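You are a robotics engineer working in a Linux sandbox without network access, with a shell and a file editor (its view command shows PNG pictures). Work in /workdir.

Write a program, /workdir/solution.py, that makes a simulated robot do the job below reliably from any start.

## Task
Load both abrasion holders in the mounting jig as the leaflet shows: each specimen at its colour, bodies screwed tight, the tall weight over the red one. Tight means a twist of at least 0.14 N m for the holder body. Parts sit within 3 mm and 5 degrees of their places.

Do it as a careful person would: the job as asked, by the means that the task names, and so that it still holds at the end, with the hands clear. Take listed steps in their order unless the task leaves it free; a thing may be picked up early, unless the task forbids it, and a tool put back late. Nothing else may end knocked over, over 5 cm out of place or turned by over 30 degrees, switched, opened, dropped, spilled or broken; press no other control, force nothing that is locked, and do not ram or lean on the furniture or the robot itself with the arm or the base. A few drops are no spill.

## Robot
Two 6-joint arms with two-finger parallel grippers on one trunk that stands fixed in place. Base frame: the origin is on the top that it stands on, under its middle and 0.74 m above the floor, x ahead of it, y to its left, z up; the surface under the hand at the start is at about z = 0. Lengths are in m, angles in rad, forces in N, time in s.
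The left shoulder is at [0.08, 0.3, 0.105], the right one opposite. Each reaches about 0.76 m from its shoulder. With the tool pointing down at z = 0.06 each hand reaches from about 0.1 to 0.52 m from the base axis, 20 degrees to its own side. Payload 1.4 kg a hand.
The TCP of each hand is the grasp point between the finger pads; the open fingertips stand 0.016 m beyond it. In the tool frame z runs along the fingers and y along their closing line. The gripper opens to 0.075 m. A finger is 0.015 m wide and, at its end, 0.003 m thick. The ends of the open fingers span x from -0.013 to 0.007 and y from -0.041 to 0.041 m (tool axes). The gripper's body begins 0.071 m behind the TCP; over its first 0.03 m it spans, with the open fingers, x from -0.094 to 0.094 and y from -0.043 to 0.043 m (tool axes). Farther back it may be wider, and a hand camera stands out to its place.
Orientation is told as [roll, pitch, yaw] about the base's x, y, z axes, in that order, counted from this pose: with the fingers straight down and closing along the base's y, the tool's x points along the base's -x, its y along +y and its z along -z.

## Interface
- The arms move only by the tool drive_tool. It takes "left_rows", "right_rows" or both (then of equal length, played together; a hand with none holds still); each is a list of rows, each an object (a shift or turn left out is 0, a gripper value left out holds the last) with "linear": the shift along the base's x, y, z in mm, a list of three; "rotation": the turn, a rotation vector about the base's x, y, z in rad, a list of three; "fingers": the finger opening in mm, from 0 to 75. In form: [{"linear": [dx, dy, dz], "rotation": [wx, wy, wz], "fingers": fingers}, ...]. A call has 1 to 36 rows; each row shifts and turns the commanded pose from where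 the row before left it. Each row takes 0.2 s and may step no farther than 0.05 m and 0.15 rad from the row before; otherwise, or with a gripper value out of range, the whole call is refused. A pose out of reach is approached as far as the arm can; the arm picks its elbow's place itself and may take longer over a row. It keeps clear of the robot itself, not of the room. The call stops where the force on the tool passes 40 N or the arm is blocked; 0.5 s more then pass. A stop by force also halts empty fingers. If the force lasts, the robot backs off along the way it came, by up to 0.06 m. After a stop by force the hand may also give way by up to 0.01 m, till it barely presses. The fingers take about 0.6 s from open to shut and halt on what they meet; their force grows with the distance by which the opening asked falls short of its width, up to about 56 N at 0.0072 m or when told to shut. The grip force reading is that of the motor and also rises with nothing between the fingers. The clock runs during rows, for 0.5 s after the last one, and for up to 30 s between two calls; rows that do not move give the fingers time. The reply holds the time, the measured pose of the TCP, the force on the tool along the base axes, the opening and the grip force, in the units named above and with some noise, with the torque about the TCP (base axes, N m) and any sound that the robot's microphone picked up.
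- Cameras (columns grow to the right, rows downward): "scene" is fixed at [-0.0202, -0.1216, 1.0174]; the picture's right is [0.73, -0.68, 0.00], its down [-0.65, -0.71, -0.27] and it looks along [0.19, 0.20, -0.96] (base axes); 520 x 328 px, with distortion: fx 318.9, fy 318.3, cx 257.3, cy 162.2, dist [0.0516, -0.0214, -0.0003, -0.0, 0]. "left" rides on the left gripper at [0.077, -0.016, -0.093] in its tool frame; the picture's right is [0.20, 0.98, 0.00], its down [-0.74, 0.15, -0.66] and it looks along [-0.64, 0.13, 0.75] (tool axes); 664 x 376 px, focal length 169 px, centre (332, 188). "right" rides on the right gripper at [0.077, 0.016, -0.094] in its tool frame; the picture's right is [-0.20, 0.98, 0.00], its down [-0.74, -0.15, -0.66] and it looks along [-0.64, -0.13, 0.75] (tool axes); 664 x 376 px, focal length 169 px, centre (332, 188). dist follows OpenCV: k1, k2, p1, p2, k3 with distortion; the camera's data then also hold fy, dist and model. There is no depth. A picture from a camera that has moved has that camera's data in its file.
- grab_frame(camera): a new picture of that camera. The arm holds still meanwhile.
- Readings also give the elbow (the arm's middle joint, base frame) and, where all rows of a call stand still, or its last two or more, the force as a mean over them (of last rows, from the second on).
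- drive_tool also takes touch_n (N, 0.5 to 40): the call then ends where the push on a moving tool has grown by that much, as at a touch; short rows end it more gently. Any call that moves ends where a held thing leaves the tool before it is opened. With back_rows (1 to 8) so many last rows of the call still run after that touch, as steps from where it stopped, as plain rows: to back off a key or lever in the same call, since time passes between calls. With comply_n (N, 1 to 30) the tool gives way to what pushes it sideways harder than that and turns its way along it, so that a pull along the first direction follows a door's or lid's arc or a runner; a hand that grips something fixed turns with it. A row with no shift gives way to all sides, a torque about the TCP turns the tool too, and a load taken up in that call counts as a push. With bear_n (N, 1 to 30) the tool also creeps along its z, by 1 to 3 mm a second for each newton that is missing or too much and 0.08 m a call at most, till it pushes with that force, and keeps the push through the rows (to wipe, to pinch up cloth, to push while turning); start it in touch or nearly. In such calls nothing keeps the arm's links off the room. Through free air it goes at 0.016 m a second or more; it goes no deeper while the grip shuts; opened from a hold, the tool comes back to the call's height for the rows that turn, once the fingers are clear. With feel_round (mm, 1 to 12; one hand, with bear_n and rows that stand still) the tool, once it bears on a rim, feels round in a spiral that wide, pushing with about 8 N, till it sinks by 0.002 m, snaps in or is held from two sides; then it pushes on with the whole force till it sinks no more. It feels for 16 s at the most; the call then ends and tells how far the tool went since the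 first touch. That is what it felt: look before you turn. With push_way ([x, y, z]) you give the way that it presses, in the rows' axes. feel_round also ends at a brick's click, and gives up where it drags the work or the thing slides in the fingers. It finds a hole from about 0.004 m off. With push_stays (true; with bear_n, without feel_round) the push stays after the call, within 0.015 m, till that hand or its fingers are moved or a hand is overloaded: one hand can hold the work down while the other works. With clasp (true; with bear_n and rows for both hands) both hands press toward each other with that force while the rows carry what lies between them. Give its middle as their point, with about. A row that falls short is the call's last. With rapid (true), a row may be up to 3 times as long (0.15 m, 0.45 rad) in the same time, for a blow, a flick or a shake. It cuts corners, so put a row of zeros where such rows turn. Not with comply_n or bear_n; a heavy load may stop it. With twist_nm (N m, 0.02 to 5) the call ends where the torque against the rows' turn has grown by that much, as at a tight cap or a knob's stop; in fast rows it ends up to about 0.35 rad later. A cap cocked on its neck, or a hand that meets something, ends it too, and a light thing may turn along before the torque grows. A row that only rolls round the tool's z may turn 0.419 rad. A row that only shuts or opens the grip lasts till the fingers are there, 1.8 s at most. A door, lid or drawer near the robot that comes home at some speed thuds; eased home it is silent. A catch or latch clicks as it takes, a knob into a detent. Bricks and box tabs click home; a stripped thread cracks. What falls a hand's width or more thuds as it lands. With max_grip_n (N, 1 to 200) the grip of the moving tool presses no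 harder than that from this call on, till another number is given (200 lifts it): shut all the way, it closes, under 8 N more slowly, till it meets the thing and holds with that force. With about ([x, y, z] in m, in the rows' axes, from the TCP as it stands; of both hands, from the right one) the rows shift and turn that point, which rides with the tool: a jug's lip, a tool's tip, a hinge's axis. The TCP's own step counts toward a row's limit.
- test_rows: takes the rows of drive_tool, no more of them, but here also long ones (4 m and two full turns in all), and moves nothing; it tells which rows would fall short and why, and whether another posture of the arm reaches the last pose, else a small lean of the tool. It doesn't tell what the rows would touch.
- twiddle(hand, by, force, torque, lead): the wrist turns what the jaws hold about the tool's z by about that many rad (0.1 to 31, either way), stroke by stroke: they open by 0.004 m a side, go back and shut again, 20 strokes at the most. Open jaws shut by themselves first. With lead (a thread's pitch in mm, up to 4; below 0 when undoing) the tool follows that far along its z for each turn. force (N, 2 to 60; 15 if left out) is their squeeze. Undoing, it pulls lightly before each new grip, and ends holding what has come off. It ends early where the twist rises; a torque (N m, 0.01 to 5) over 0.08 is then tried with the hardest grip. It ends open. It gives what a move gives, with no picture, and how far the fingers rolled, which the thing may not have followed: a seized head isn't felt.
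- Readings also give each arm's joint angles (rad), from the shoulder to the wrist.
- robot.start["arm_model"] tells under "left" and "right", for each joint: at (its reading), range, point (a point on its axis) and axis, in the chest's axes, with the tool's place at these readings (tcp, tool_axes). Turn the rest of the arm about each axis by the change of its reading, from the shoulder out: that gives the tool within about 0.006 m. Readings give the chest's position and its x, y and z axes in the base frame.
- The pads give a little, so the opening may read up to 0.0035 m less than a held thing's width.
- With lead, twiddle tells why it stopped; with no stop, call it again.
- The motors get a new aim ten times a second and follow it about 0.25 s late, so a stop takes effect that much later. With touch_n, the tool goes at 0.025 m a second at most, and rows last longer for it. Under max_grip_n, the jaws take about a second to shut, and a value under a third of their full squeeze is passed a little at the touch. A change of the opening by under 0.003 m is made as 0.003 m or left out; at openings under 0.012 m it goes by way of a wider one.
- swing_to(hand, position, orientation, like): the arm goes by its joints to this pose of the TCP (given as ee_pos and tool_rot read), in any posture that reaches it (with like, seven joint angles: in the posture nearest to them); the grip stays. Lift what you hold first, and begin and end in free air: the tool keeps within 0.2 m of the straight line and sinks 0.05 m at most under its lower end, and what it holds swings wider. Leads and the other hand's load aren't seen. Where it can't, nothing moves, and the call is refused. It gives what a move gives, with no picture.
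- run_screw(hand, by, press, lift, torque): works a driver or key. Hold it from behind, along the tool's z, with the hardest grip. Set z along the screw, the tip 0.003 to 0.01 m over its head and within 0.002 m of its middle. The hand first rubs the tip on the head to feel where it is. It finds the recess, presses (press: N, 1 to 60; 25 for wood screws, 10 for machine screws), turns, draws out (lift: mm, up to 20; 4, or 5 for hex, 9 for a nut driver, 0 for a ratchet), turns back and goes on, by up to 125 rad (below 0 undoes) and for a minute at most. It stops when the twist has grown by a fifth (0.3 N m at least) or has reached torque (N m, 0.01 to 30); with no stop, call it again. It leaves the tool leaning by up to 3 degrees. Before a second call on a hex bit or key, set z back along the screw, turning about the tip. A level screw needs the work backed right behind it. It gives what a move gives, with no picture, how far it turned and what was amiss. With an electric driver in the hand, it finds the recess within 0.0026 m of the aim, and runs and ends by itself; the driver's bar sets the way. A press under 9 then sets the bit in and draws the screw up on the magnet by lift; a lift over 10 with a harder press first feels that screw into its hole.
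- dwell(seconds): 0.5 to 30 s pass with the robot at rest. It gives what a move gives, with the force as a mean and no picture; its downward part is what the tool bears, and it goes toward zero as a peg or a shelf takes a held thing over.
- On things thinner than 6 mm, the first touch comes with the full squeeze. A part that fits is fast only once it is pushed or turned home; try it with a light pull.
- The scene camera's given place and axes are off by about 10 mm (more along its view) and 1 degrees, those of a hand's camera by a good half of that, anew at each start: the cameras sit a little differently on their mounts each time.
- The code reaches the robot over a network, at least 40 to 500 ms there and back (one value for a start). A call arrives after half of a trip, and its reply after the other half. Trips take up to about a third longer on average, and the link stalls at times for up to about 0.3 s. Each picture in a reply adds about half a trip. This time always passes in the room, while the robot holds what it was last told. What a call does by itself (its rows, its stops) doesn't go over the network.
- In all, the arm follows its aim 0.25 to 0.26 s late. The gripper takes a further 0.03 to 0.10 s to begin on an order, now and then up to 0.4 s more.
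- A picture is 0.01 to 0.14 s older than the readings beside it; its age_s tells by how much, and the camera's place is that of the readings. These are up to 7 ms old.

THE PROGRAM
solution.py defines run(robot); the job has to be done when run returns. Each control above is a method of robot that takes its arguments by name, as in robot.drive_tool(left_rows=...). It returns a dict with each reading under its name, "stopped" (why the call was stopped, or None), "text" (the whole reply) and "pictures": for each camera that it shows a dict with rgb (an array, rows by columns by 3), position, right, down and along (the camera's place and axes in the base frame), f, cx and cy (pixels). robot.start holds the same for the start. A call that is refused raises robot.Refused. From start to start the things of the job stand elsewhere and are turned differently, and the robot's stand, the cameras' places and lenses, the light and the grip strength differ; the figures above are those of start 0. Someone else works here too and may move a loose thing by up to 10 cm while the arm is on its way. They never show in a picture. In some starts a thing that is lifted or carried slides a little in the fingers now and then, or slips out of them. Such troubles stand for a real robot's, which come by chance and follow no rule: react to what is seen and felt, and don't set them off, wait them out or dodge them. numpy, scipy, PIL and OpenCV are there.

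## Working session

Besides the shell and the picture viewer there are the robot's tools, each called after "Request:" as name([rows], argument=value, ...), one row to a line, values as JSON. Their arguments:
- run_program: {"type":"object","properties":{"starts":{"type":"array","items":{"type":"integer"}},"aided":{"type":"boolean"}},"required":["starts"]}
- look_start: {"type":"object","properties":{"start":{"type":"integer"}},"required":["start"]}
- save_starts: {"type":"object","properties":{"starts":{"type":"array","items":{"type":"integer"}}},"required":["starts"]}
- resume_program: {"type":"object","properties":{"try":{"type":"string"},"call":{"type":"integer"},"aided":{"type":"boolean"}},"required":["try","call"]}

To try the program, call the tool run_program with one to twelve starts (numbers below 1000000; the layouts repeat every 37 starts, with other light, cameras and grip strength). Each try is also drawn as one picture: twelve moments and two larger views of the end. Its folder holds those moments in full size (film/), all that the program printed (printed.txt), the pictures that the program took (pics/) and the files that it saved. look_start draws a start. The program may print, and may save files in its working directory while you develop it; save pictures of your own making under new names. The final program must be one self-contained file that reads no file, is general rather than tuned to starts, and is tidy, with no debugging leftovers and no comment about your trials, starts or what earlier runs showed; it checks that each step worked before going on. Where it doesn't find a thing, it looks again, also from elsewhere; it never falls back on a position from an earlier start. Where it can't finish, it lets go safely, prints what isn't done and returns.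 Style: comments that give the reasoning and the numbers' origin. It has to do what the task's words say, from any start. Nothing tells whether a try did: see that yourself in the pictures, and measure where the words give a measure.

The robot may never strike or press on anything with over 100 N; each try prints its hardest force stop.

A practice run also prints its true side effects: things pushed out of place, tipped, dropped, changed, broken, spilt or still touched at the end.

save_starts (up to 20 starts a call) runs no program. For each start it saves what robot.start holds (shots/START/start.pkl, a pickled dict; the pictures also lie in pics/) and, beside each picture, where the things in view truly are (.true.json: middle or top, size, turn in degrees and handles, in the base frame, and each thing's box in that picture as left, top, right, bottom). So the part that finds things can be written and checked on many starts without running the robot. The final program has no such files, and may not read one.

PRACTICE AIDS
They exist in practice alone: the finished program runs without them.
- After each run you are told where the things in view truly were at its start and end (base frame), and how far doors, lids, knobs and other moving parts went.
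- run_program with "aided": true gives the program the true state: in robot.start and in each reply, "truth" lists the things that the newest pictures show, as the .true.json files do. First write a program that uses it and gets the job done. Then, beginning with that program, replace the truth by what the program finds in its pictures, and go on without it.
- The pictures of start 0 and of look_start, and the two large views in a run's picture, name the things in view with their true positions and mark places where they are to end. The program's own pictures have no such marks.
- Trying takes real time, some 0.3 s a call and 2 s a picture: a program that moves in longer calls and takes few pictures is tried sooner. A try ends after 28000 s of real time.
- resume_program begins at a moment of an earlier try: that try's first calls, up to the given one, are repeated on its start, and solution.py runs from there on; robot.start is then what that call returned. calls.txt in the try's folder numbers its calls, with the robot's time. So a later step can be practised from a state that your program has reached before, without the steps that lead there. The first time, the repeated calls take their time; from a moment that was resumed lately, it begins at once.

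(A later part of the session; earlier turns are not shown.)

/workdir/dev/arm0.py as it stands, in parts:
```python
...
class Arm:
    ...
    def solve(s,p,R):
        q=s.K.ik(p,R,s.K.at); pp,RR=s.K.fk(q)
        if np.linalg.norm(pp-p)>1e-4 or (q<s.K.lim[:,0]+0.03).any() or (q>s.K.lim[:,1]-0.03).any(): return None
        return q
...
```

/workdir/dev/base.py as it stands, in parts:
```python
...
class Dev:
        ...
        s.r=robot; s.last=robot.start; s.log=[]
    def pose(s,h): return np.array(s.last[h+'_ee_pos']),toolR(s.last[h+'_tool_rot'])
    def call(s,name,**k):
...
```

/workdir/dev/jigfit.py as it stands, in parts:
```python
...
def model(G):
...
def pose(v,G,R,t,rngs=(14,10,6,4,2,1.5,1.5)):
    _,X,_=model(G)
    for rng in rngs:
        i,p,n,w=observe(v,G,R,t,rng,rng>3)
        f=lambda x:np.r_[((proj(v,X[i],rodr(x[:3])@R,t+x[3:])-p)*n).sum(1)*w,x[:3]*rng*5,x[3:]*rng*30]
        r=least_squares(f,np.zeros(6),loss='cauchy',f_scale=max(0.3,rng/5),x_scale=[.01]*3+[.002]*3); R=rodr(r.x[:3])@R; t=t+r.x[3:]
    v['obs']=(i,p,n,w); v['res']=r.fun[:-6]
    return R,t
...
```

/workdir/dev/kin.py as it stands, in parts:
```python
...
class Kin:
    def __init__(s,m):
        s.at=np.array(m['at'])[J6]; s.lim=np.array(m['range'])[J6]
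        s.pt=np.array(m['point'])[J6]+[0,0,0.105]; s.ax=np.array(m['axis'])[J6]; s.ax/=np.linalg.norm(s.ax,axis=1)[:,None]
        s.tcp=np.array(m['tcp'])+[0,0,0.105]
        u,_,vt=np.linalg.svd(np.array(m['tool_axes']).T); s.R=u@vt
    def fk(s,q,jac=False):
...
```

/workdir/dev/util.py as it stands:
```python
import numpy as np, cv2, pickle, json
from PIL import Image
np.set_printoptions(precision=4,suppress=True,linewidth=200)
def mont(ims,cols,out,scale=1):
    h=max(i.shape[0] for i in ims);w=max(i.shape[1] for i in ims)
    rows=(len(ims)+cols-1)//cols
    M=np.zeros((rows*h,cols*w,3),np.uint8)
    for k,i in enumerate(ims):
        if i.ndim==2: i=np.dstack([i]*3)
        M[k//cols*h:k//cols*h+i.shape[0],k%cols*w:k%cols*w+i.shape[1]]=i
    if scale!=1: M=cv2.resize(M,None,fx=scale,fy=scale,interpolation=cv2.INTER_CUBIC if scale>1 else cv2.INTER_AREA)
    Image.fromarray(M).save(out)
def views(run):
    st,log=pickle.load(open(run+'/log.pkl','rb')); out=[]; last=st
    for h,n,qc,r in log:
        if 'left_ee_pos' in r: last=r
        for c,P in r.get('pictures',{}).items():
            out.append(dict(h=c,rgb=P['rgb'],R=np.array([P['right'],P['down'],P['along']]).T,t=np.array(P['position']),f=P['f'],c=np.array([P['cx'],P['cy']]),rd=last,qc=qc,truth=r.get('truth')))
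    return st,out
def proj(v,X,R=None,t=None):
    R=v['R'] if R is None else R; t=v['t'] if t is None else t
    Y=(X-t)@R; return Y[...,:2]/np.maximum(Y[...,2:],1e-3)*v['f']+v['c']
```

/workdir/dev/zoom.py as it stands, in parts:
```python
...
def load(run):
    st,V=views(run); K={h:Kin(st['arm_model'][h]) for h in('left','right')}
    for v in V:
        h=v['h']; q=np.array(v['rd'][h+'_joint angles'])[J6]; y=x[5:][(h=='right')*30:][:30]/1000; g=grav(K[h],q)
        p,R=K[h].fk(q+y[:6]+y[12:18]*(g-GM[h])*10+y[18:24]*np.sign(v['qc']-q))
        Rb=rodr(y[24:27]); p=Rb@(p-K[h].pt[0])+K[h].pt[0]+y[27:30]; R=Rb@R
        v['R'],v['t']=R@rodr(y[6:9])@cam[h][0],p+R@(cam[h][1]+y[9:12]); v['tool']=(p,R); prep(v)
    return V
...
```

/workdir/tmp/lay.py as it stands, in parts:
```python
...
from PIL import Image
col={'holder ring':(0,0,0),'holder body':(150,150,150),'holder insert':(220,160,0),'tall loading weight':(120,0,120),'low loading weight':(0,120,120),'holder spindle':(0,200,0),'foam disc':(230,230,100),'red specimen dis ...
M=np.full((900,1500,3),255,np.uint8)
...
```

```bash
mkdir -p /workdir/src; cd /workdir/src
cat > a_base.py <<'E'
"""Load two abrasion holders in their mounting jig, as the leaflet shows."""
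from collections import namedtuple

import cv2
import numpy as np
from scipy.spatial import ConvexHull
from scipy.spatial.transform import Rotation

MM = 0.001
UP = np.array([0.0, 0.0, 1.0])
FINGERS_DOWN = np.diag([-1.0, 1.0, -1.0])   # the tool's axes at roll = pitch = yaw = 0


# ---------------------------------------------------------------------------- geometry

def turn(w):
    """Rotation matrices of rotation vectors."""
    w = np.asarray(w, float)
    return Rotation.from_rotvec(w.reshape(-1, 3)).as_matrix().reshape(w.shape + (3,))


def turn_of(R):
    """Rotation vectors of rotation matrices."""
    return Rotation.from_matrix(R.reshape(-1, 3, 3)).as_rotvec().reshape(R.shape[:-1])


def about_z(angle):
    return turn(np.multiply.outer(angle, UP))


def yaw_of(R):
    return np.arctan2(R[1, 0] - R[0, 1], R[0, 0] + R[1, 1])


def wrap(angle, period=2 * np.pi):
    return (angle + period / 2) % period - period / 2


def unit(v):
    return v / (np.linalg.norm(v, axis=-1, keepdims=True) + 1e-12)


def apply(R, v):
    return (R @ v[..., None])[..., 0]


def twists(point, R):
    """Shifts along and turns about the axes R at a point, as six twists at the origin."""
    J = np.zeros((6, 6))
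    J[:3, :3] = J[3:, 3:] = R
    J[:3, 3:] = np.cross(point, R.T).T
    return J


# A pose, with the twist that a change of each entry of the belief gives it.
Frame = namedtuple("Frame", "p R J")


def attach(parent, p, R, entries, belief):
    """The frame at (p, R) in the parent, corrected by six entries of the belief."""
    error = belief.x[entries]
    place = parent.p + parent.R @ (p + error[:3])
    J = parent.J.copy()
    J[:, entries] += twists(place, parent.R)
    return Frame(place, parent.R @ turn(error[3:]) @ R, J)


class Belief:
    """One Kalman filter over the errors of both arms and the poses of all things."""

    SIZE = 240

    def __init__(self):
        self.x = np.zeros(self.SIZE)
        self.P = np.zeros((self.SIZE, self.SIZE))
        self.used = 0

    def add(self, sigma):
        entries = np.arange(self.used, self.used + len(sigma))
        self.used += len(sigma)
        self.reset(entries, sigma)
        return entries

    def reset(self, entries, sigma):
        self.fade(entries, np.zeros(len(entries)), sigma)

    def fade(self, entries, keep, sigma):
        """Keep a share of what is known of these entries; the rest is noise of size sigma."""
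        self.x[entries] *= keep
        self.P[entries] *= keep[:, None]
        self.P[:, entries] *= keep
        self.P[entries, entries] += (1 - keep ** 2) * np.square(sigma)

    def loosen(self, entries, sigma):
        self.P[entries, entries] += np.square(sigma)

    def frame(self, posture=None):
        """The table: the root of all frames."""
        return Frame(np.zeros(3), np.eye(3), np.zeros((6, self.SIZE)))


# ---------------------------------------------------------------------------- the arms' model

class Chain:
    """Kinematics of one arm as its readings tell them, for many postures at once."""

    def __init__(self, model, chest):
        moving = [i for i, (low, high) in enumerate(model["range"]) if high > low]
        self.moving = moving
        self.zero = np.array(model["at"])[moving]
        self.limits = np.array(model["range"])[moving]
        self.points = np.array(model["point"])[moving] + chest
        self.axes = unit(np.array(model["axis"])[moving])
        self.tcp = np.array(model["tcp"]) + chest
        self.tool = Rotation.from_matrix(np.array(model["tool_axes"]).T).as_matrix()
        self.cross = np.cross(np.eye(3), self.axes[:, None])
        self.foot = self.points[0] * [1, 1, 0]

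    def forward(self, q):
        """TCP, tool axes, and a point and the axis of each joint."""
        angle = (q - self.zero)[..., None, None]
        steps = np.eye(3) + np.sin(angle) * self.cross + (1 - np.cos(angle)) * (self.cross @ self.cross)
        R, shift, points, axes = np.eye(3), np.zeros(q.shape[:-1] + (3,)), [], []
        for i in range(6):
            points.append(R @ self.points[i] + shift)
            R = R @ steps[..., i, :, :]
            axes.append(R @ self.axes[i])
            shift = points[-1] - R @ self.points[i]
        return R @ self.tcp + shift, R @ self.tool, np.stack(points, -2), np.stack(axes, -2)

    def inverse(self, p, R, seed=None, margin=0.0):
        """Joint angles for tool poses (Newton's method), and which of them are within reach."""
        p = np.broadcast_to(p, np.broadcast_shapes(p.shape, R.shape[:-1]))
        if seed is None:
            # Elbow up and wrist unflipped, as the arm starts; turned toward the pose.
            away = p - self.foot
            bearing = np.arctan2(away[..., 1], away[..., 0])
            roll = wrap(bearing - np.arctan2(-R[..., 0, 1], R[..., 1, 1]))
            side = self.axes[0, 2]
            seed = np.stack(np.broadcast_arrays(side * bearing, 0.3, 1.3, 1.2, np.pi / 2, side * roll), -1)
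        q = np.array(np.broadcast_to(seed, p.shape[:-1] + (6,)))
        for _ in range(14):
            at, axes_at, points, axes = self.forward(q)
            miss = np.concatenate([p - at, turn_of(R @ np.swapaxes(axes_at, -1, -2))], -1)
            if np.abs(miss).max() < 1e-6:
                break
            Jt = np.concatenate([np.cross(axes, at[..., None, :] - points), axes], -1)
            normal = Jt @ np.swapaxes(Jt, -1, -2) + 1e-6 * np.eye(6)
            step = np.linalg.solve(normal, Jt @ miss[..., None])[..., 0]
            q += step / np.maximum(1, np.abs(step).max(-1, keepdims=True) / 0.4)
        return q, (np.abs(miss).max(-1) < 1e-4) & (self.room(q) > margin)

    def room(self, q):
        """The angle left to the nearest joint limit."""
        return np.minimum(q - self.limits[:, 0], self.limits[:, 1] - q).min(-1)

    def torques(self, q, payload=0.0):
        """Gravity's torque on each joint (N m), from rough masses at elbow, wrist and gripper."""
        p, R, points, axes = self.forward(q)
        torque = np.zeros(6)
        for mass, place, carried_by in ((1.4, points[2], 2), (1.0, points[3], 3),
                                        (0.9, p + R @ [-0.035, 0, -0.11], 6), (payload, p, 6)):
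            torque[:carried_by] -= 9.81 * mass * np.cross(axes, place - points)[:carried_by, 2]
        return torque


# What is read of an arm at one moment; side tells which way each joint last moved (-1 to 1).
Posture = namedtuple("Posture", "arm q side opening payload")


class ArmModel:
    """Where a hand and its camera truly are, given the readings and the belief."""

    # What the fixed errors leave unexplained, per joint; it changes as the joint moves.
    DRIFT = np.array([1.2, 1.0, 1.0, 1.5, 2.0, 2.5]) * 1e-3

    def __init__(self, name, start, belief):
        self.name, self.belief = name, belief
        self.chain = Chain(start["arm_model"][name], np.array([0, 0, round(start["chest position"][2], 3)]))
        p, R = self.read_pose(start)
        picture = start["pictures"][name]
        self.mount = R.T @ (picture["position"] - p), R.T @ camera_axes(picture)
        self.posture = Posture(self, self.chain.zero, np.zeros(6), start[name + "_gripper_width"], 0.0)
        # Priors: the hands lie 2 to 6 degrees from their readings, shared out over the joints'
        # zeros, their sag (rad per N m), their play and the stand; the cameras are 5 mm and
        # half a degree off on their mounts.
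        self.offset = belief.add([0.025] * 6)
        self.sag = belief.add([0, 0.004, 0.005, 0.01, 0.01, 0.01])
        self.play = belief.add([0.002] * 6)
        self.stand = belief.add([0.004] * 3 + [0.012] * 3)
        self.lens = belief.add([0.004] * 3 + [0.007] * 3)
        self.drift = belief.add(self.DRIFT)

    def read_pose(self, reply):
        rot = Rotation.from_euler("xyz", reply[self.name + "_tool_rot"])
        return np.array(reply[self.name + "_ee_pos"]), rot.as_matrix() @ FINGERS_DOWN

    def frame(self, posture=None):
        """The tool's true frame, now or in an earlier posture."""
        if posture is None or posture.arm is not self:
            posture = self.posture
        x = self.belief.x
        terms = ((self.offset, 1), (self.sag, self.chain.torques(posture.q, posture.payload)),
                 (self.play, -posture.side), (self.drift, 1))
        p, R, points, axes = self.chain.forward(posture.q + sum(x[e] * k for e, k in terms))
        stand = attach(self.belief.frame(), self.chain.foot, np.eye(3), self.stand, self.belief)
        points, axes = stand.p + (points - self.chain.foot) @ stand.R.T, axes @ stand.R.T
        joints = np.vstack([np.cross(points, axes).T, axes.T])
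        for entries, factor in terms:
            stand.J[:, entries] = joints * factor
        return Frame(stand.p + stand.R @ (p - self.chain.foot), stand.R @ R, stand.J)

    def camera(self, posture=None):
        return attach(self.frame(posture), *self.mount, self.lens, self.belief)


def camera_axes(picture):
    axes = np.array([picture["right"], picture["down"], picture["along"]]).T
    return Rotation.from_matrix(axes).as_matrix()
E
cat > b_shapes.py <<'E'
from a_base import *  # dev


# ---------------------------------------------------------------------------- shapes

def ring_of(radius, z, n, centre=(0, 0), phase=0.0):
    a = phase + np.arange(n) * 2 * np.pi / n
    return np.c_[centre[0] + radius * np.cos(a), centre[1] + radius * np.sin(a), np.full(n, float(z))]


def hexagon(flats, z, centre=(0, 0)):
    """Corners of a hexagon that wide across its flats, one of them along y."""
    return ring_of(flats / np.sqrt(3), z, 6, centre, np.pi / 6)


def rectangle(length, width, z, centre=(0, 0)):
    corners = np.array([[-1, -1], [1, -1], [1, 1], [-1, 1]]) * [length / 2, width / 2] + centre
    return np.c_[corners, np.full(4, float(z))]


def faces(*corners):
    """The planes (normal, offset) that bound the convex hull of corners given in mm."""
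    return np.unique(ConvexHull(np.vstack(corners) * MM).equations.round(6), axis=0)


class Shape:
    """The edges that a thing shows and the convex pieces, some with a hole, that it fills (mm)."""

    def __init__(self):
        self.points, self.ways = np.zeros((0, 3)), np.zeros((0, 3))
        self.walls, self.pieces, self.corners = [], [], np.zeros((0, 3))

    def edge(self, points, ways):
        self.points = np.vstack([self.points, points * MM])
        self.ways = np.vstack([self.ways, np.broadcast_to(unit(ways), points.shape)])

    def line(self, a, b, n):
        a, b = np.array(a, float), np.array(b, float)
        self.edge(a + np.outer((np.arange(n) + 1) / (n + 1), b - a), b - a)

    def outline(self, corners, counts):
        for i, corner in enumerate(corners):
            self.line(corners[i - 1], corner, counts[i % len(counts)])

    def circle(self, radius, z, n, centre=(0, 0)):
        self.edge(ring_of(radius, z, n, centre), ring_of(1, 0, n, phase=np.pi / 2))

    def piece(self, *corners, hole=None):
        self.pieces.append((faces(*corners), hole))
        self.corners = np.vstack([self.corners, np.vstack(corners) * MM])

    def lathe(self, outside, bore=(), centre=(0, 0), n=36):
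        """A turned part from its outer and inner profile, each a list of (radius, height)."""
        for radius, z in (*outside, *bore):
            self.circle(radius, z, n if radius > 10 else n // 2, centre)
        hole = None
        if bore:
            radius, bottom = max(bore)[0], min(z for _, z in bore)
            hole = faces(ring_of(radius, bottom - 0.5, 20, centre), ring_of(radius, 200, 20, centre))
        for (r0, z0), (r1, z1) in zip(outside, outside[1:]):
            if z1 > z0:
                self.piece(ring_of(r0, z0, 20, centre), ring_of(r1, z1, 20, centre), hole=hole)
            if z1 > z0 + 5:
                self.walls.append(np.array([*centre, r0, z0, r1, z1]) * MM)
        return self

    def edges_from(self, eye):
        """Points on the edges and their directions, with the round walls' outlines seen from eye."""
        points, ways = [self.points], [self.ways]
        for x, y, r0, z0, r1, z1 in self.walls:
            dx, dy = eye[0] - x, eye[1] - y
            cosine = (r0 + (r1 - r0) * (eye[2] - z0) / (z1 - z0)) / np.hypot(dx, dy)
            if abs(cosine) < 0.9:
                along = np.linspace(0.15, 0.85, 3 + int((z1 - z0) / 0.004))
                for a in np.arctan2(dy, dx) + np.arccos(cosine) * np.array([-1, 1]):
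                    low, high = (np.array([x + r * np.cos(a), y + r * np.sin(a), z]) for r, z in ((r0, z0), (r1, z1)))
                    points.append(low + np.outer(along, high - low))
                    ways.append(np.tile(unit(high - low), (len(along), 1)))
        return np.vstack(points), np.vstack(ways)

    def hides(self, points, eye, grow):
        """Which points the shape, grown by so much, hides from the eye."""
        def span(planes, grow):
            depth = points @ planes[:, :3].T + planes[:, 3] - grow
            rate = (eye - points) @ planes[:, :3].T
            at = -depth / np.where(np.abs(rate) < 1e-9, 1e-9, rate)
            return np.where(rate <= -1e-9, at, 0).max(1).clip(0), np.where(rate > -1e-9, at, 1).min(1).clip(max=1)

        hidden = np.zeros(len(points), bool)
        for planes, hole in self.pieces:
            enter, leave = span(planes, grow)
            hit = enter < leave
            if hole is not None and hit.any():
                free_from, free_to = span(hole, -grow)
                hit &= (enter < free_from) | (leave > free_to)
            hidden |= hit
        return hidden


# All sizes are in mm, measured in close pictures of the hand cameras.  A thing's origin is the
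# middle of its underside; x runs along the jig and the board, y away from the robot.
D = dict(
    jig_l=230, jig_w=116, jig_h=10, pocket_x=55, pocket_y=8, pocket_in=53.6, pocket_out=66.3, pocket_h=5.4,
    label_x=-20, label_y=-44, label_l=25.7, label_w=13.6, label_h=1, screw_x=103.2, screw_y=46, screw_r=4.2, screw_h=3.2,
    board_l=180, board_w=120, board_h=10, sleeve_r=11.5, sleeve_h=34, sleeve_x=61,
    ring_af=50, ring_hex=6, ring_ro=22.5, ring_ri=20, ring_h=16, ring_lip=15, ring_lip_h=2,
    disc_r=19, insert_r=19, insert_t=2.8, stem_r=7.5, stem_top=6.5, insert_h=20,
    body_r=27.3, skirt_h=18.9, neck_r=11.8, neck_z=26.7, body_h=48, bore_r=6.5,
    spindle_r=5, collar_r=9, collar_z0=35, collar_z1=47, tip_z=88, tip_r=3.3, spindle_h=95,
    weight_r=25, low_h=20, tall_h=31, weight_hole=7,
)


def make_shapes(D):
    g = type("G", (), D)
    S = {}
    jig = S["jig"] = Shape()
    jig.piece(rectangle(g.jig_l, g.jig_w, 0), rectangle(g.jig_l, g.jig_w, g.jig_h))
    for z in (0, g.jig_h):
        jig.outline(rectangle(g.jig_l, g.jig_w, z), (14, 28))
    top = g.jig_h + g.pocket_h
    for x in (-g.pocket_x, g.pocket_x):
        at = (x, g.pocket_y)
        jig.piece(hexagon(g.pocket_out, g.jig_h, at), hexagon(g.pocket_out, top, at),
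                  hole=faces(hexagon(g.pocket_in, 0, at), hexagon(g.pocket_in, 99, at)))
        for flats in (g.pocket_in, g.pocket_out):
            for z in (g.jig_h, top):
                jig.outline(hexagon(flats, z, at), (4,))
        jig.outline(rectangle(g.label_l, g.label_w, g.jig_h + g.label_h, (x + g.label_x, g.label_y)), (3, 6))
        for y in (-g.screw_y, g.screw_y):
            jig.circle(g.screw_r, g.jig_h + g.screw_h, 6, (np.sign(x) * g.screw_x, y))
    board = S["board"] = Shape()
    board.piece(rectangle(g.board_l, g.board_w, 0), rectangle(g.board_l, g.board_w, g.board_h))
    for z in (0, g.board_h):
        board.outline(rectangle(g.board_l, g.board_w, z), (16, 24))
    for y in (-30, 30):
        board.lathe([(g.sleeve_r, g.board_h), (g.sleeve_r, g.sleeve_h)], centre=(g.sleeve_x, y), n=16)
    ring = S["ring"] = Shape().lathe([(g.ring_ro, g.ring_hex), (g.ring_ro, g.ring_h)], [(g.ring_ri, g.ring_h), (g.ring_ri, g.ring_lip_h), (g.ring_lip, g.ring_lip_h)])
    ring.piece(hexagon(g.ring_af, 0), hexagon(g.ring_af, g.ring_hex), hole=ring.pieces[0][1])
    for z in (0, g.ring_hex):
        ring.outline(hexagon(g.ring_af, z), (6,))
    S["specimen"] = Shape().lathe([(g.disc_r, 0), (g.disc_r, 2)])
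    S["foam"] = Shape().lathe([(g.disc_r, 0), (g.disc_r, 3)])
    S["insert"] = Shape().lathe([(g.insert_r, 0), (g.insert_r, g.insert_t), (g.stem_r, g.insert_t), (g.stem_top, g.insert_h)])
    S["body"] = Shape().lathe([(g.body_r, 0), (g.body_r, g.skirt_h), (g.neck_r, g.neck_z), (g.neck_r, g.body_h)], [(g.bore_r, g.body_h)])
    S["spindle"] = Shape().lathe([(g.spindle_r, 0), (g.spindle_r, g.collar_z0), (g.collar_r, g.collar_z0), (g.collar_r, g.collar_z1), (g.spindle_r, g.collar_z1), (g.spindle_r, g.tip_z), (g.tip_r, g.spindle_h)])
    for k, h in (("low weight", g.low_h), ("tall weight", g.tall_h)):
        S[k] = Shape().lathe([(g.weight_r, 0), (g.weight_r, h)], [(g.weight_hole, h)])
    return S


SHAPES = make_shapes(D)
E
cd /workdir; cat > tmp/t.py <<'E'
import sys; sys.path.insert(0,'dev')
from zoom import *
V=load('runs/006_start0')[:7]
ims=[cv2.resize(np.ascontiguousarray((255*(v['rgb']/255)**0.55).astype('u1')[::-1,::-1][30:250,170:520]),None,fx=2.6,fy=2.6,interpolation=cv2.INTER_CUBIC) for v in (V[0],V[1],V[3],V[5])]
mont(ims,2,'tmp/a.png')
E
python tmp/t.py
```

```text
(no output)
```

View /workdir/tmp/a.png

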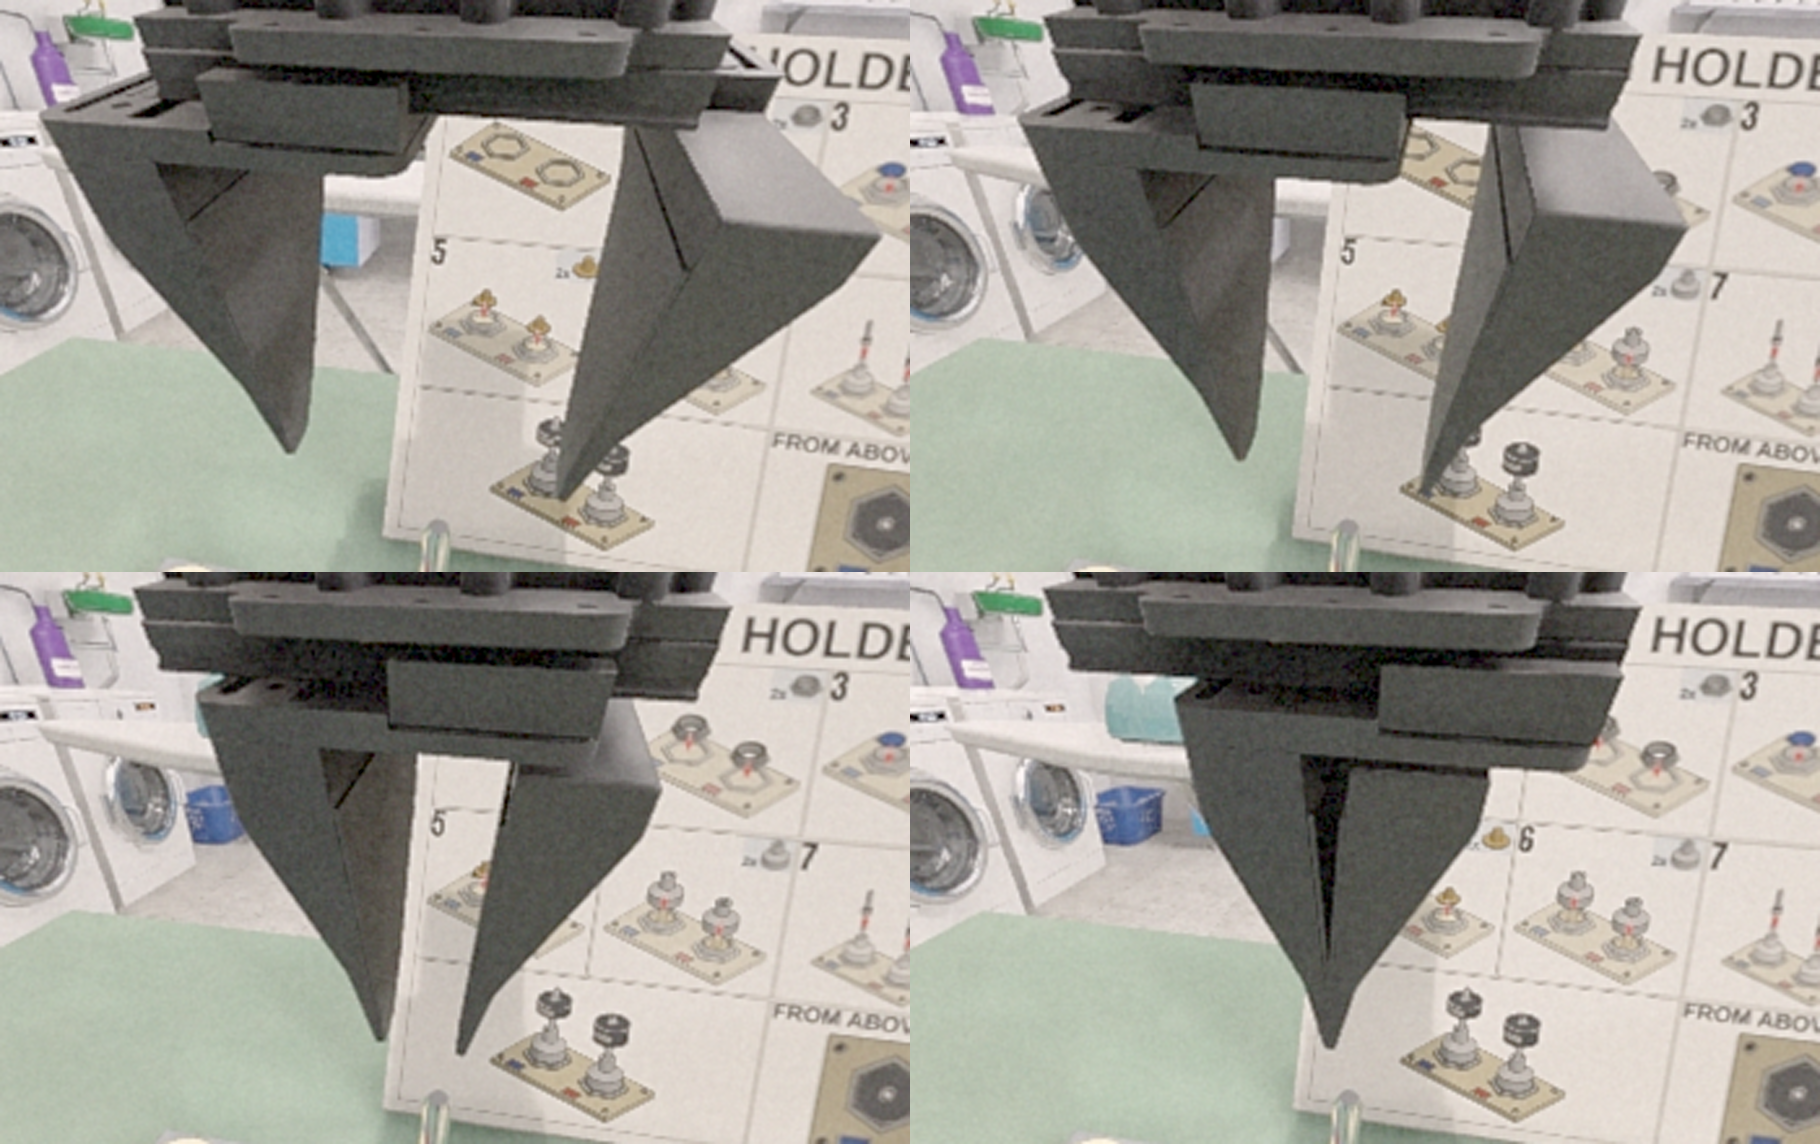

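```bash
cd /workdir/src
python - <<'E'
s=open('b_shapes.py').read()
s=s.replace("""tall_h=31, weight_hole=7,
""","""tall_h=31, weight_hole=7,
    f_x=6.5, f_tip=16, f_t0=2.6, f_z1=-9, f_t1=7.5, f_z2=-50, f_t2=24, f_x0=-5, f_x2=-45,
""")
s=s.replace("""    return S

""","""    for side in (1, -1):
        finger = S["finger", side] = Shape()
        slope = (g.f_x2 - g.f_x0) / (-43 - g.f_tip)
        levels = [np.array([(g.f_x, 0, z), (g.f_x, side * t, z), (x, side * t, z), (x, 0, z)])
                  for z, t, x in ((g.f_tip, g.f_t0, g.f_x0), (g.f_z1, g.f_t1, g.f_x0 + slope * (g.f_z1 - g.f_tip)),
                                  (g.f_z2, g.f_t2, g.f_x0 + slope * (g.f_z2 - g.f_tip)), (-71, 27, -45))]
        for low, high in zip(levels, levels[1:]):
            finger.piece(low, high)
        finger.line(levels[0][1], levels[1][1], 12)
        finger.line(levels[1][1], levels[2][1], 16)
        finger.line(levels[0][3], levels[1][3], 12)
        finger.line(levels[1][3], levels[2][3], 12)
        finger.line(levels[0][0], levels[0][3], 5)
        finger.line(levels[0][0], levels[0][1], 2)
    S["palm"] = Shape()
    S["palm"].piece(rectangle(80, 125, -62, (-25, 0)), rectangle(100, 125, -140, (-25, 0)))
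    return S

""")
open('b_shapes.py','w').write(s)
E
cat > c_vision.py <<'E'
from b_shapes import *  # dev


# ---------------------------------------------------------------------------- things and pictures

class Thing:
    """A shape at a pose in its parent's frame: on the table, on another thing or in a hand."""

    def __init__(self, kind, belief):
        self.kind, self.shape, self.belief = kind, SHAPES[kind], belief
        self.entries = belief.add([0] * 6)
        self.parent = None      # not found yet

    def put(self, parent, p, R, sigma):
        self.parent, self.p, self.R = parent, np.array(p, float), R
        self.belief.reset(self.entries, sigma)

    def hand_over(self, parent, sigma):
        """Leave the thing where it is, but let it belong to another frame from now on."""
        own, new = self.frame(), parent.frame()
        self.put(parent, (own.p - new.p) @ new.R, new.R.T @ own.R, sigma)

    def frame(self, posture=None):
        return attach(self.parent.frame(posture), self.p, self.R, self.entries, self.belief)


class HandPart:
    """A finger (side 1 or -1) or the gripper's body (side 0)."""

    def __init__(self, arm, side):
        self.parent, self.side = arm, side
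        self.kind = ("finger", side) if side else "palm"
        self.shape = SHAPES[self.kind]

    def frame(self, posture):
        tool = self.parent.frame(posture)
        return tool._replace(p=tool.p + tool.R[:, 1] * self.side * posture.opening / 2)


def sample(image, pixels, how=cv2.INTER_LINEAR, border=cv2.BORDER_CONSTANT):
    pixels = pixels.astype(np.float32).clip(-999, 9999)
    return cv2.remap(image, pixels[..., 0], pixels[..., 1], how, borderMode=border)


Fit = namedtuple("Fit", "quality points shift gain step spread")
NO_FIT = Fit(0.0, 0, 0.0, None, None, None)


class View:
    """A hand camera's picture, and the fitting of known shapes to its edges."""

    def __init__(self, picture, posture):
        self.posture, self.arm, self.belief = posture, posture.arm, posture.arm.belief
        self.focal = picture["f"]
        self.centre = np.array([picture["cx"], picture["cy"]]) - 0.5    # pixel middles are whole numbers
        self.image = cv2.GaussianBlur(picture["rgb"].astype(np.float32), (0, 0), 0.6)
        self.size = np.array(self.image.shape[1::-1])
        self.hand = [HandPart(self.arm, side) for side in (1, -1, 0)]
        self.layers = {}

    def camera(self):
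        return self.arm.camera(self.posture)

    def project(self, local):
        return local[..., :2] / np.maximum(local[..., 2:], 0.005) * self.focal + self.centre

    def ways(self, blur):
        """Thin edges as (cos, sin) of twice their normal's angle: clutter cancels when blurred."""
        if 0 not in self.layers:
            gx, gy = (cv2.Scharr(self.image, -1, dx, 1 - dx) / 32 for dx in (1, 0))
            xx, yy, xy = (cv2.GaussianBlur((a * b).mean(2), (0, 0), 0.5) for a, b in ((gx, gx), (gy, gy), (gx, gy)))
            power = xx + yy + 1e-3
            crest = power / cv2.dilate(power, np.ones((3, 3)))
            # Chrome against the table and black on black give weak edges, so all edges that
            # stand out from the grain count alike.
            grain = max(4 * np.median(power), 4.0)
            self.layers[0] = np.dstack([xx - yy, 2 * xy]) * (crest / (power + grain))[..., None]
        if blur not in self.layers:
            self.layers[blur] = cv2.GaussianBlur(self.layers[0], (0, 0), blur)
        return self.layers[blur]

    def visible(self, points, others, own=None, camera=None):
        """Which points (table frame) lie in the picture, hidden by neither the hand nor the things."""
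        camera = camera or self.camera()
        local = (points - camera.p) @ camera.R
        pixels = self.project(local)
        seen = (local[:, 2] > 0.02) & (pixels > 3).all(1) & (pixels < self.size - 4).all(1)
        for other in (*self.hand, *others):
            if other is not own and seen.any():
                frame = other.frame(self.posture)
                seen[seen] = ~other.shape.hides((points[seen] - frame.p) @ frame.R, (camera.p - frame.p) @ frame.R,
                                                0.001 if other in self.hand else 0.0005)
        return seen

    def edges(self, thing, frame, camera, others):
        """The thing's visible edge points and their directions, in the camera's axes."""
        eye = (camera.p - frame.p) @ frame.R
        points, ways = thing.shape.edges_from(eye)
        keep = ~thing.shape.hides(points, eye, -0.0002)
        points, ways = points[keep] @ frame.R.T + frame.p, ways[keep] @ frame.R.T
        keep = self.visible(points, others, thing, camera)
        return (points[keep] - camera.p) @ camera.R, ways[keep] @ camera.R

    def normals(self, points, ways):
        return unit(np.cross(points, ways)[..., :2])

    def agreement(self, points, normals, blur):
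        """How well the picture's edges follow the model's, point by point (1 at the most)."""
        doubled = np.stack([normals[..., 0] ** 2 - normals[..., 1] ** 2, 2 * normals[..., 0] * normals[..., 1]], -1)
        return (sample(self.ways(blur), self.project(points)) * doubled).sum(-1)

    def offsets(self, pixels, normals, reach):
        """The distance (px) along each normal to the best edge within reach, and its weight."""
        steps = np.arange(-reach - 1, reach + 1.1, 0.25)
        line = pixels[:, None] + steps[:, None] * normals[:, None]
        beside = normals[:, None, ::-1] * [0.8, -0.8]
        profile = sum(sample(self.image, line + k * beside, cv2.INTER_CUBIC, cv2.BORDER_REPLICATE) for k in (-1, 0, 1)) / 3
        slope, steps = np.linalg.norm(profile[:, 6:] - profile[:, :-6], axis=2), steps[4:-4]
        before, at, after = slope[:, :-2], slope[:, 1:-1], slope[:, 2:]
        worth = np.sqrt(at) * ((at >= before) & (at > after)) * np.exp(-0.5 * (steps / reach) ** 2)
        best = np.arange(len(pixels)), worth.argmax(1)
        bend = np.minimum(before[best] - 2 * at[best] + after[best], -1e-6)
        weight = (worth[best] > 0) * at[best] ** 2 / (at[best] ** 2 + 20 ** 2)
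        return steps[best[1]] + (0.125 * (before[best] - after[best]) / bend).clip(-0.25, 0.25), weight

    def fit(self, thing, others=()):
        """Search the poses that the belief allows for the one at which the thing's edges match.

        The pose relative to the camera is written as six standard deviations (step), so that the
        same search serves a thing on the table, a thing in the fingers and an uncalibrated camera.
        """
        camera, frame = self.camera(), thing.frame(self.posture)
        points, ways = self.edges(thing, frame, camera, others)
        if len(points) < 15:
            return NO_FIT
        pivot = points.mean(0)
        pivot_at = camera.p + camera.R @ pivot
        J = np.linalg.solve(twists(pivot_at, camera.R), frame.J - camera.J)
        # The added floor stands for the errors of the shapes, which no number of pictures removes.
        root = np.linalg.cholesky(J @ self.belief.P @ J.T + np.diag([1e-4] * 3 + [7e-4] * 3) ** 2)

        def moved(points, ways, step):
            motion = step @ root.T
            Rt = np.swapaxes(turn(motion[..., 3:]), -1, -2)
            return (points - pivot) @ Rt + pivot + motion[..., None, :3], ways @ Rt

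        def slopes(points, normals):
            pull = np.c_[normals, -(normals * points[:, :2]).sum(1) / points[:, 2]] * self.focal / points[:, 2:]
            return np.c_[pull, np.cross(points - pivot, pull)] @ root

        def refine(points, ways, step):
            for reach in (2.5, 2, 1.5, 1.25, 1.25):
                at, along = moved(points, ways, step)
                normals = self.normals(at, along)
                miss, weight = self.offsets(self.project(at), normals, reach)
                # Neighbouring points err alike: all of them count as 60 points of 0.35 px at most.
                weight *= min(1, 60 / len(at)) / 0.35 ** 2
                A, change = slopes(at, normals), np.zeros(6)
                for _ in range(3):
                    robust = weight / (1 + ((miss - A @ change) / (0.35 * reach)) ** 2)
                    information = np.eye(6) + A.T @ (A * robust[:, None])
                    change = np.linalg.solve(information, A.T @ (robust * miss) - step)
                step = step + change
            at, along = moved(points, ways, step)
            quality = self.agreement(at[None], self.normals(at, along), 0.4).mean()
            return quality - 0.002 * step @ step, quality, step, information

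        # Coarse to fine: keep the best poses and scatter new ones round them, ever closer.
        A = slopes(points, self.normals(points, ways))
        sizes, directions = np.linalg.eigh(A.T @ A / len(A))
        sizes = np.sqrt(sizes.clip(1e-9))       # px per standard deviation
        few = np.linspace(0, len(points) - 1, min(len(points), 140)).astype(int)
        random, beam = np.random.default_rng(0), np.zeros((1, 6))
        scatter = 1.4 * np.ones(6)
        count = int(np.clip(60 * np.prod(1 + sizes / 1.5), 200, 4000))
        for blur in (8, 5, 3, 2, 1.3, 0.8):
            if blur <= max(0.5 * sizes.max(), 0.8):
                steps = beam[np.arange(count) % len(beam)]
                steps[len(beam):] += (random.standard_normal((count - len(beam), 6)) * scatter) @ directions.T
                at, along = moved(points[few], ways[few], steps)
                score = self.agreement(at, self.normals(at, along), blur).mean(1) * max(blur, 1) - 0.002 * (steps ** 2).sum(1)
                beam = steps[np.argsort(-score)[:count // 25]]
                scatter = np.minimum(0.7 * blur / sizes, 0.5)
        starts = [beam[0]]
        for step in beam:
            if len(starts) < 3 and all(np.sqrt(np.mean((A @ (step - s)) ** 2)) > 1.2 for s in starts):
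                starts.append(step)
        step = max((refine(points, ways, s) for s in starts), key=lambda result: result[0])[2]

        if np.abs(A @ step).max() > 3:      # far from the guess, other edges are in sight
            motion = root @ step
            back = turn(-motion[3:])
            shifted = camera._replace(p=pivot_at - camera.R @ back @ (pivot + motion[:3]), R=camera.R @ back)
            points, ways = self.edges(thing, frame, shifted, others)
            if len(points) < 15:
                return NO_FIT
            points, ways = (points - pivot - motion[:3]) @ back.T + pivot, ways @ back.T
        _, quality, step, information = refine(points, ways, step)
        gain = np.linalg.solve(root, J @ self.belief.P).T
        return Fit(quality, len(points), np.linalg.norm(step), gain, step, np.linalg.inv(information))

    def accept(self, fit):
        self.belief.x += fit.gain @ fit.step
        self.belief.P -= fit.gain @ (np.eye(6) - fit.spread) @ fit.gain.T
E
cat > ../dev/tools.py <<'E'
import sys; sys.path[:0]=['/workdir/src','/workdir/dev']
import pickle,time
from util import mont
from c_vision import *
np.set_printoptions(precision=3,suppress=True,linewidth=200)
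def load_old(run,belief=None):
    st,log=pickle.load(open(run+'/log.pkl','rb')); B=belief or Belief()
    arms={h:ArmModel(h,st,B) for h in('left','right')}; V=[]; last=st; truth={}
    side={h:np.zeros(6) for h in arms}; q={h:arms[h].posture.q for h in arms}
    for h,n,qc,r in log:
        if 'left_ee_pos' in r:
            last=r; q2,_=arms[h].chain.inverse(*arms[h].read_pose(r)); side[h]=(side[h]+(q2-q[h])/0.003).clip(-1,1); q[h]=q2
        for c,P in r.get('pictures',{}).items():
            a=arms[c]; R=camera_axes(P)@a.mount[1].T; qq,_=a.chain.inverse(P['position']-R@a.mount[0],R)
            v=View(P,Posture(a,qq,side[c].copy(),last[c+'_gripper_width'],0.0)); v.rgb=P['rgb']; v.truth=r.get('truth'); V.append(v)
    return st,B,arms,V
def overlay(v,things,k=2,others=None,im=None,col=(255,0,255),gam=1):
    if im is None: im=cv2.resize((255*(v.image.clip(0,255)/255)**gam).astype('u1'),None,fx=k,fy=k,interpolation=cv2.INTER_CUBIC)
    for t in things:
        P,_=v.edges(t,t.frame(v.posture),v.camera(),[o for o in (things if others is None else others) if o not in v.hand])
        for p in v.project(P): cv2.circle(im,tuple(np.round(((p+.5)*k-.5)*16).astype(int)),10 if k<3 else 16,col,-1,cv2.LINE_AA,4)
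    return im
def crop(v,t,half=45,k=5,others=(),gam=1,draw=True,z=None):
    c=v.camera(); f=t.frame(v.posture); mid=f.p+f.R@(t.shape.corners.max(0)+t.shape.corners.min(0))/2
    u=v.project((mid-c.p)@c.R); im=overlay(v,[t] if draw else [],k,others,gam=gam); im=np.pad(im,((half*k,)*2,(half*k,)*2,(0,0)))
    x,y=(u.clip(0,v.size-1)*k).astype(int); return np.ascontiguousarray(im[y:y+2*half*k,x:x+2*half*k][::-1,::-1])
def text(im,s,y=14): cv2.putText(im,s,(3,y),0,0.45,(255,0,0),1,cv2.LINE_AA); return im
E
cd /workdir; cat > tmp/t.py <<'E'
import sys; sys.path.insert(0,'dev')
from tools import *
st,B,arms,V=load_old('runs/006_start0')
jig=Thing('jig',B); jig.put(B,[0.272,0.11,0],about_z(np.radians(-88)),[.02,.02,0,0,0,.08])
ims=[]
for i,v in enumerate(V):
    t0=time.time(); a=v.arm; B.reset(a.drift,a.DRIFT)
    s=''
    for f in v.hand[:2]:
        r=v.fit(f); s+=' f %.2f %.1f'%(r.quality,r.shift)
        if r.quality>0.4 and v.posture.opening>0.015 and i%5==0: v.accept(r)
    r=v.fit(jig)
    if r.quality>0.25: v.accept(r)
    print(i,a.name,'%.2f %d %.1f'%r[:3],s,'%.2fs'%(time.time()-t0),B.x[a.lens]*1000)
    if i in(0,7,8,12,25,26): ims.append(overlay(v,[jig]+v.hand[:2])[::-1,::-1][:,200:1100])
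mont(ims,2,'tmp/a.png',0.9)
E
python tmp/t.py
```

```text
0 left 0.00 0 0.0  f 0.78 3.3 f 0.57 6.1 0.07s [ -3.644   0.642   4.747  -6.004 -11.487  -8.542]
1 left 0.00 0 0.0  f 0.77 1.2 f 0.55 1.3 0.04s [ -3.644   0.642   4.747  -6.004 -11.487  -8.542]
2 left 0.00 0 0.0  f 0.76 1.3 f 0.59 2.0 0.04s [ -3.644   0.642   4.747  -6.004 -11.487  -8.542]
3 left 0.00 0 0.0  f 0.76 2.4 f 0.75 1.3 0.03s [ -3.644   0.642   4.747  -6.004 -11.487  -8.542]
4 left 0.00 0 0.0  f 0.73 2.5 f 0.73 1.4 0.04s [ -3.644   0.642   4.747  -6.004 -11.487  -8.542]
5 left 0.00 0 0.0  f 0.73 6.2 f 0.72 6.3 0.03s [ -3.644   0.642   4.747  -6.004 -11.487  -8.542]
6 left 0.00 0 0.0  f 0.75 1.4 f 0.57 2.1 0.04s [ -3.644   0.642   4.747  -6.004 -11.487  -8.542]
7 left 0.66 235 1.2  f 0.68 1.6 f 0.64 1.7 0.49s [ -3.652   0.613   4.736  -6.153 -11.388  -8.703]
8 left 0.63 267 2.1  f 0.68 1.6 f 0.70 1.9 0.06s [ -3.686   0.538   4.746  -6.579 -11.215  -9.163]
9 left 0.65 309 1.5  f 0.69 1.3 f 0.67 2.0 0.05s [ -3.695   0.588   4.717  -6.37  -10.906  -8.841]
10 left 0.65 320 2.2  f 0.68 1.4 f 0.56 1.6 0.05s [ -3.685   0.393   4.784  -6.692 -11.448  -9.939]
11 left 0.66 229 1.6  f 0.72 1.3 f 0.74 1.9 0.05s [ -3.69    0.373   4.777  -6.794 -11.369 -10.034]
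12 left 0.64 227 1.2  f 0.66 1.8 f 0.60 1.5 0.05s [ -3.689   0.404   4.749  -6.667 -11.183  -9.803]
13 left 0.62 261 1.4  f 0.70 1.3 f 0.73 2.0 0.05s [ -3.707   0.351   4.744  -6.893 -11.06  -10.169]
14 left 0.66 255 0.9  f 0.65 1.4 f 0.72 2.0 0.05s [ -3.717   0.324   4.756  -7.009 -11.092 -10.358]
15 left 0.66 195 0.9  f 0.63 2.2 f 0.74 2.6 0.05s [ -3.683   0.599   4.727  -6.509 -10.809  -8.176]
16 left 0.62 270 0.6  f 0.67 1.3 f 0.57 1.6 0.05s [ -3.689   0.587   4.725  -6.564 -10.759  -8.254]
17 left 0.62 259 0.4  f 0.69 1.2 f 0.62 1.4 0.05s [ -3.688   0.589   4.723  -6.554 -10.751  -8.23 ]
18 left 0.65 218 0.7  f 0.63 1.2 f 0.67 1.5 0.05s [ -3.688   0.592   4.725  -6.542 -10.761  -8.214]
19 left 0.66 169 1.7  f 0.59 1.4 f 0.73 1.7 0.05s [ -3.72    0.68    4.725  -6.166 -10.383  -7.699]
20 left 0.64 123 0.8  f 0.66 0.9 f 0.58 1.7 0.05s [ -3.719   0.666   4.777  -6.234 -10.414  -7.751]
21 left 0.64 173 1.0  f 0.62 1.3 f 0.75 2.0 0.05s [ -3.723   0.676   4.766  -6.192 -10.312  -7.671]
22 left 0.64 264 0.7  f 0.66 1.3 f 0.68 1.8 0.05s [ -3.725   0.73    4.774  -5.958 -10.286  -7.352]
23 left 0.65 272 1.2  f 0.74 1.4 f 0.76 1.8 0.05s [ -3.721   0.754   4.77   -5.856 -10.271  -7.187]
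24 left 0.64 279 1.0  f 0.73 1.4 f 0.73 1.7 0.05s [ -3.719   0.765   4.771  -5.808 -10.294  -7.118]
25 right 0.66 266 2.2  f 0.70 3.8 f 0.62 1.2 0.49s [-8.751 -2.294 10.463 -1.266 -7.774  4.318]
26 right 0.64 254 2.7  f 0.67 0.5 f 0.57 0.8 0.05s [-8.77  -2.297 10.467 -1.322 -7.628  4.339]
27 right 0.66 234 1.8  f 0.70 0.5 f 0.60 0.7 0.07s [-8.792 -2.356 10.468 -1.596 -7.375  4.025]
28 right 0.64 263 1.7  f 0.63 0.5 f 0.61 0.9 0.05s [-8.855 -2.454 10.504 -2.083 -6.901  3.412]
29 right 0.63 313 1.3  f 0.73 0.5 f 0.63 0.6 0.05s [-8.868 -2.435 10.489 -1.988 -6.689  3.514]
30 right 0.69 170 1.3  f 0.71 0.4 f 0.65 0.6 0.05s [-8.908 -2.313 10.585 -1.864 -7.037  4.761]
31 right 0.68 239 0.7  f 0.62 0.4 f 0.65 0.7 0.05s [-8.888 -2.37  10.583 -2.145 -7.167  4.395]
32 right 0.66 329 2.0  f 0.71 0.7 f 0.65 0.8 0.05s [-8.873 -2.427 10.58  -2.424 -7.287  4.062]
33 right 0.66 307 0.9  f 0.67 0.6 f 0.64 0.6 0.05s [-8.868 -2.456 10.572 -2.567 -7.263  3.88 ]
34 right 0.67 284 2.1  f 0.69 0.6 f 0.56 0.6 0.05s [-8.903 -2.448 10.589 -2.529 -7.042  3.968]
35 right 0.69 193 0.6  f 0.59 0.6 f 0.54 0.7 0.04s [-8.886 -2.49  10.616 -2.724 -7.404  3.5  ]
36 right 0.67 274 0.7  f 0.55 0.3 f 0.64 0.6 0.05s [-8.887 -2.504 10.619 -2.79  -7.398  3.417]
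37 right 0.63 239 0.9  f 0.69 0.7 f 0.52 0.4 0.05s [-8.888 -2.516 10.615 -2.852 -7.362  3.344]
38 right 0.64 306 1.2  f 0.71 0.6 f 0.61 0.7 0.05s [-8.885 -2.514 10.616 -2.839 -7.396  3.346]
39 right 0.69 221 1.0  f 0.66 0.3 f 0.63 0.7 0.05s [-8.885 -2.539 10.606 -2.964 -7.315  3.185]
40 right 0.67 291 1.2  f 0.69 0.5 f 0.56 0.5 0.05s [-8.914 -2.531 10.657 -3.03  -7.197  3.226]
41 right 0.67 198 0.7  f 0.72 0.4 f 0.63 0.5 0.04s [-8.907 -2.586 10.65  -3.299 -7.182  2.885]
42 right 0.73 211 1.0  f 0.53 0.7 f 0.61 0.7 0.04s [-8.891 -2.628 10.651 -3.502 -7.31   2.624]
```

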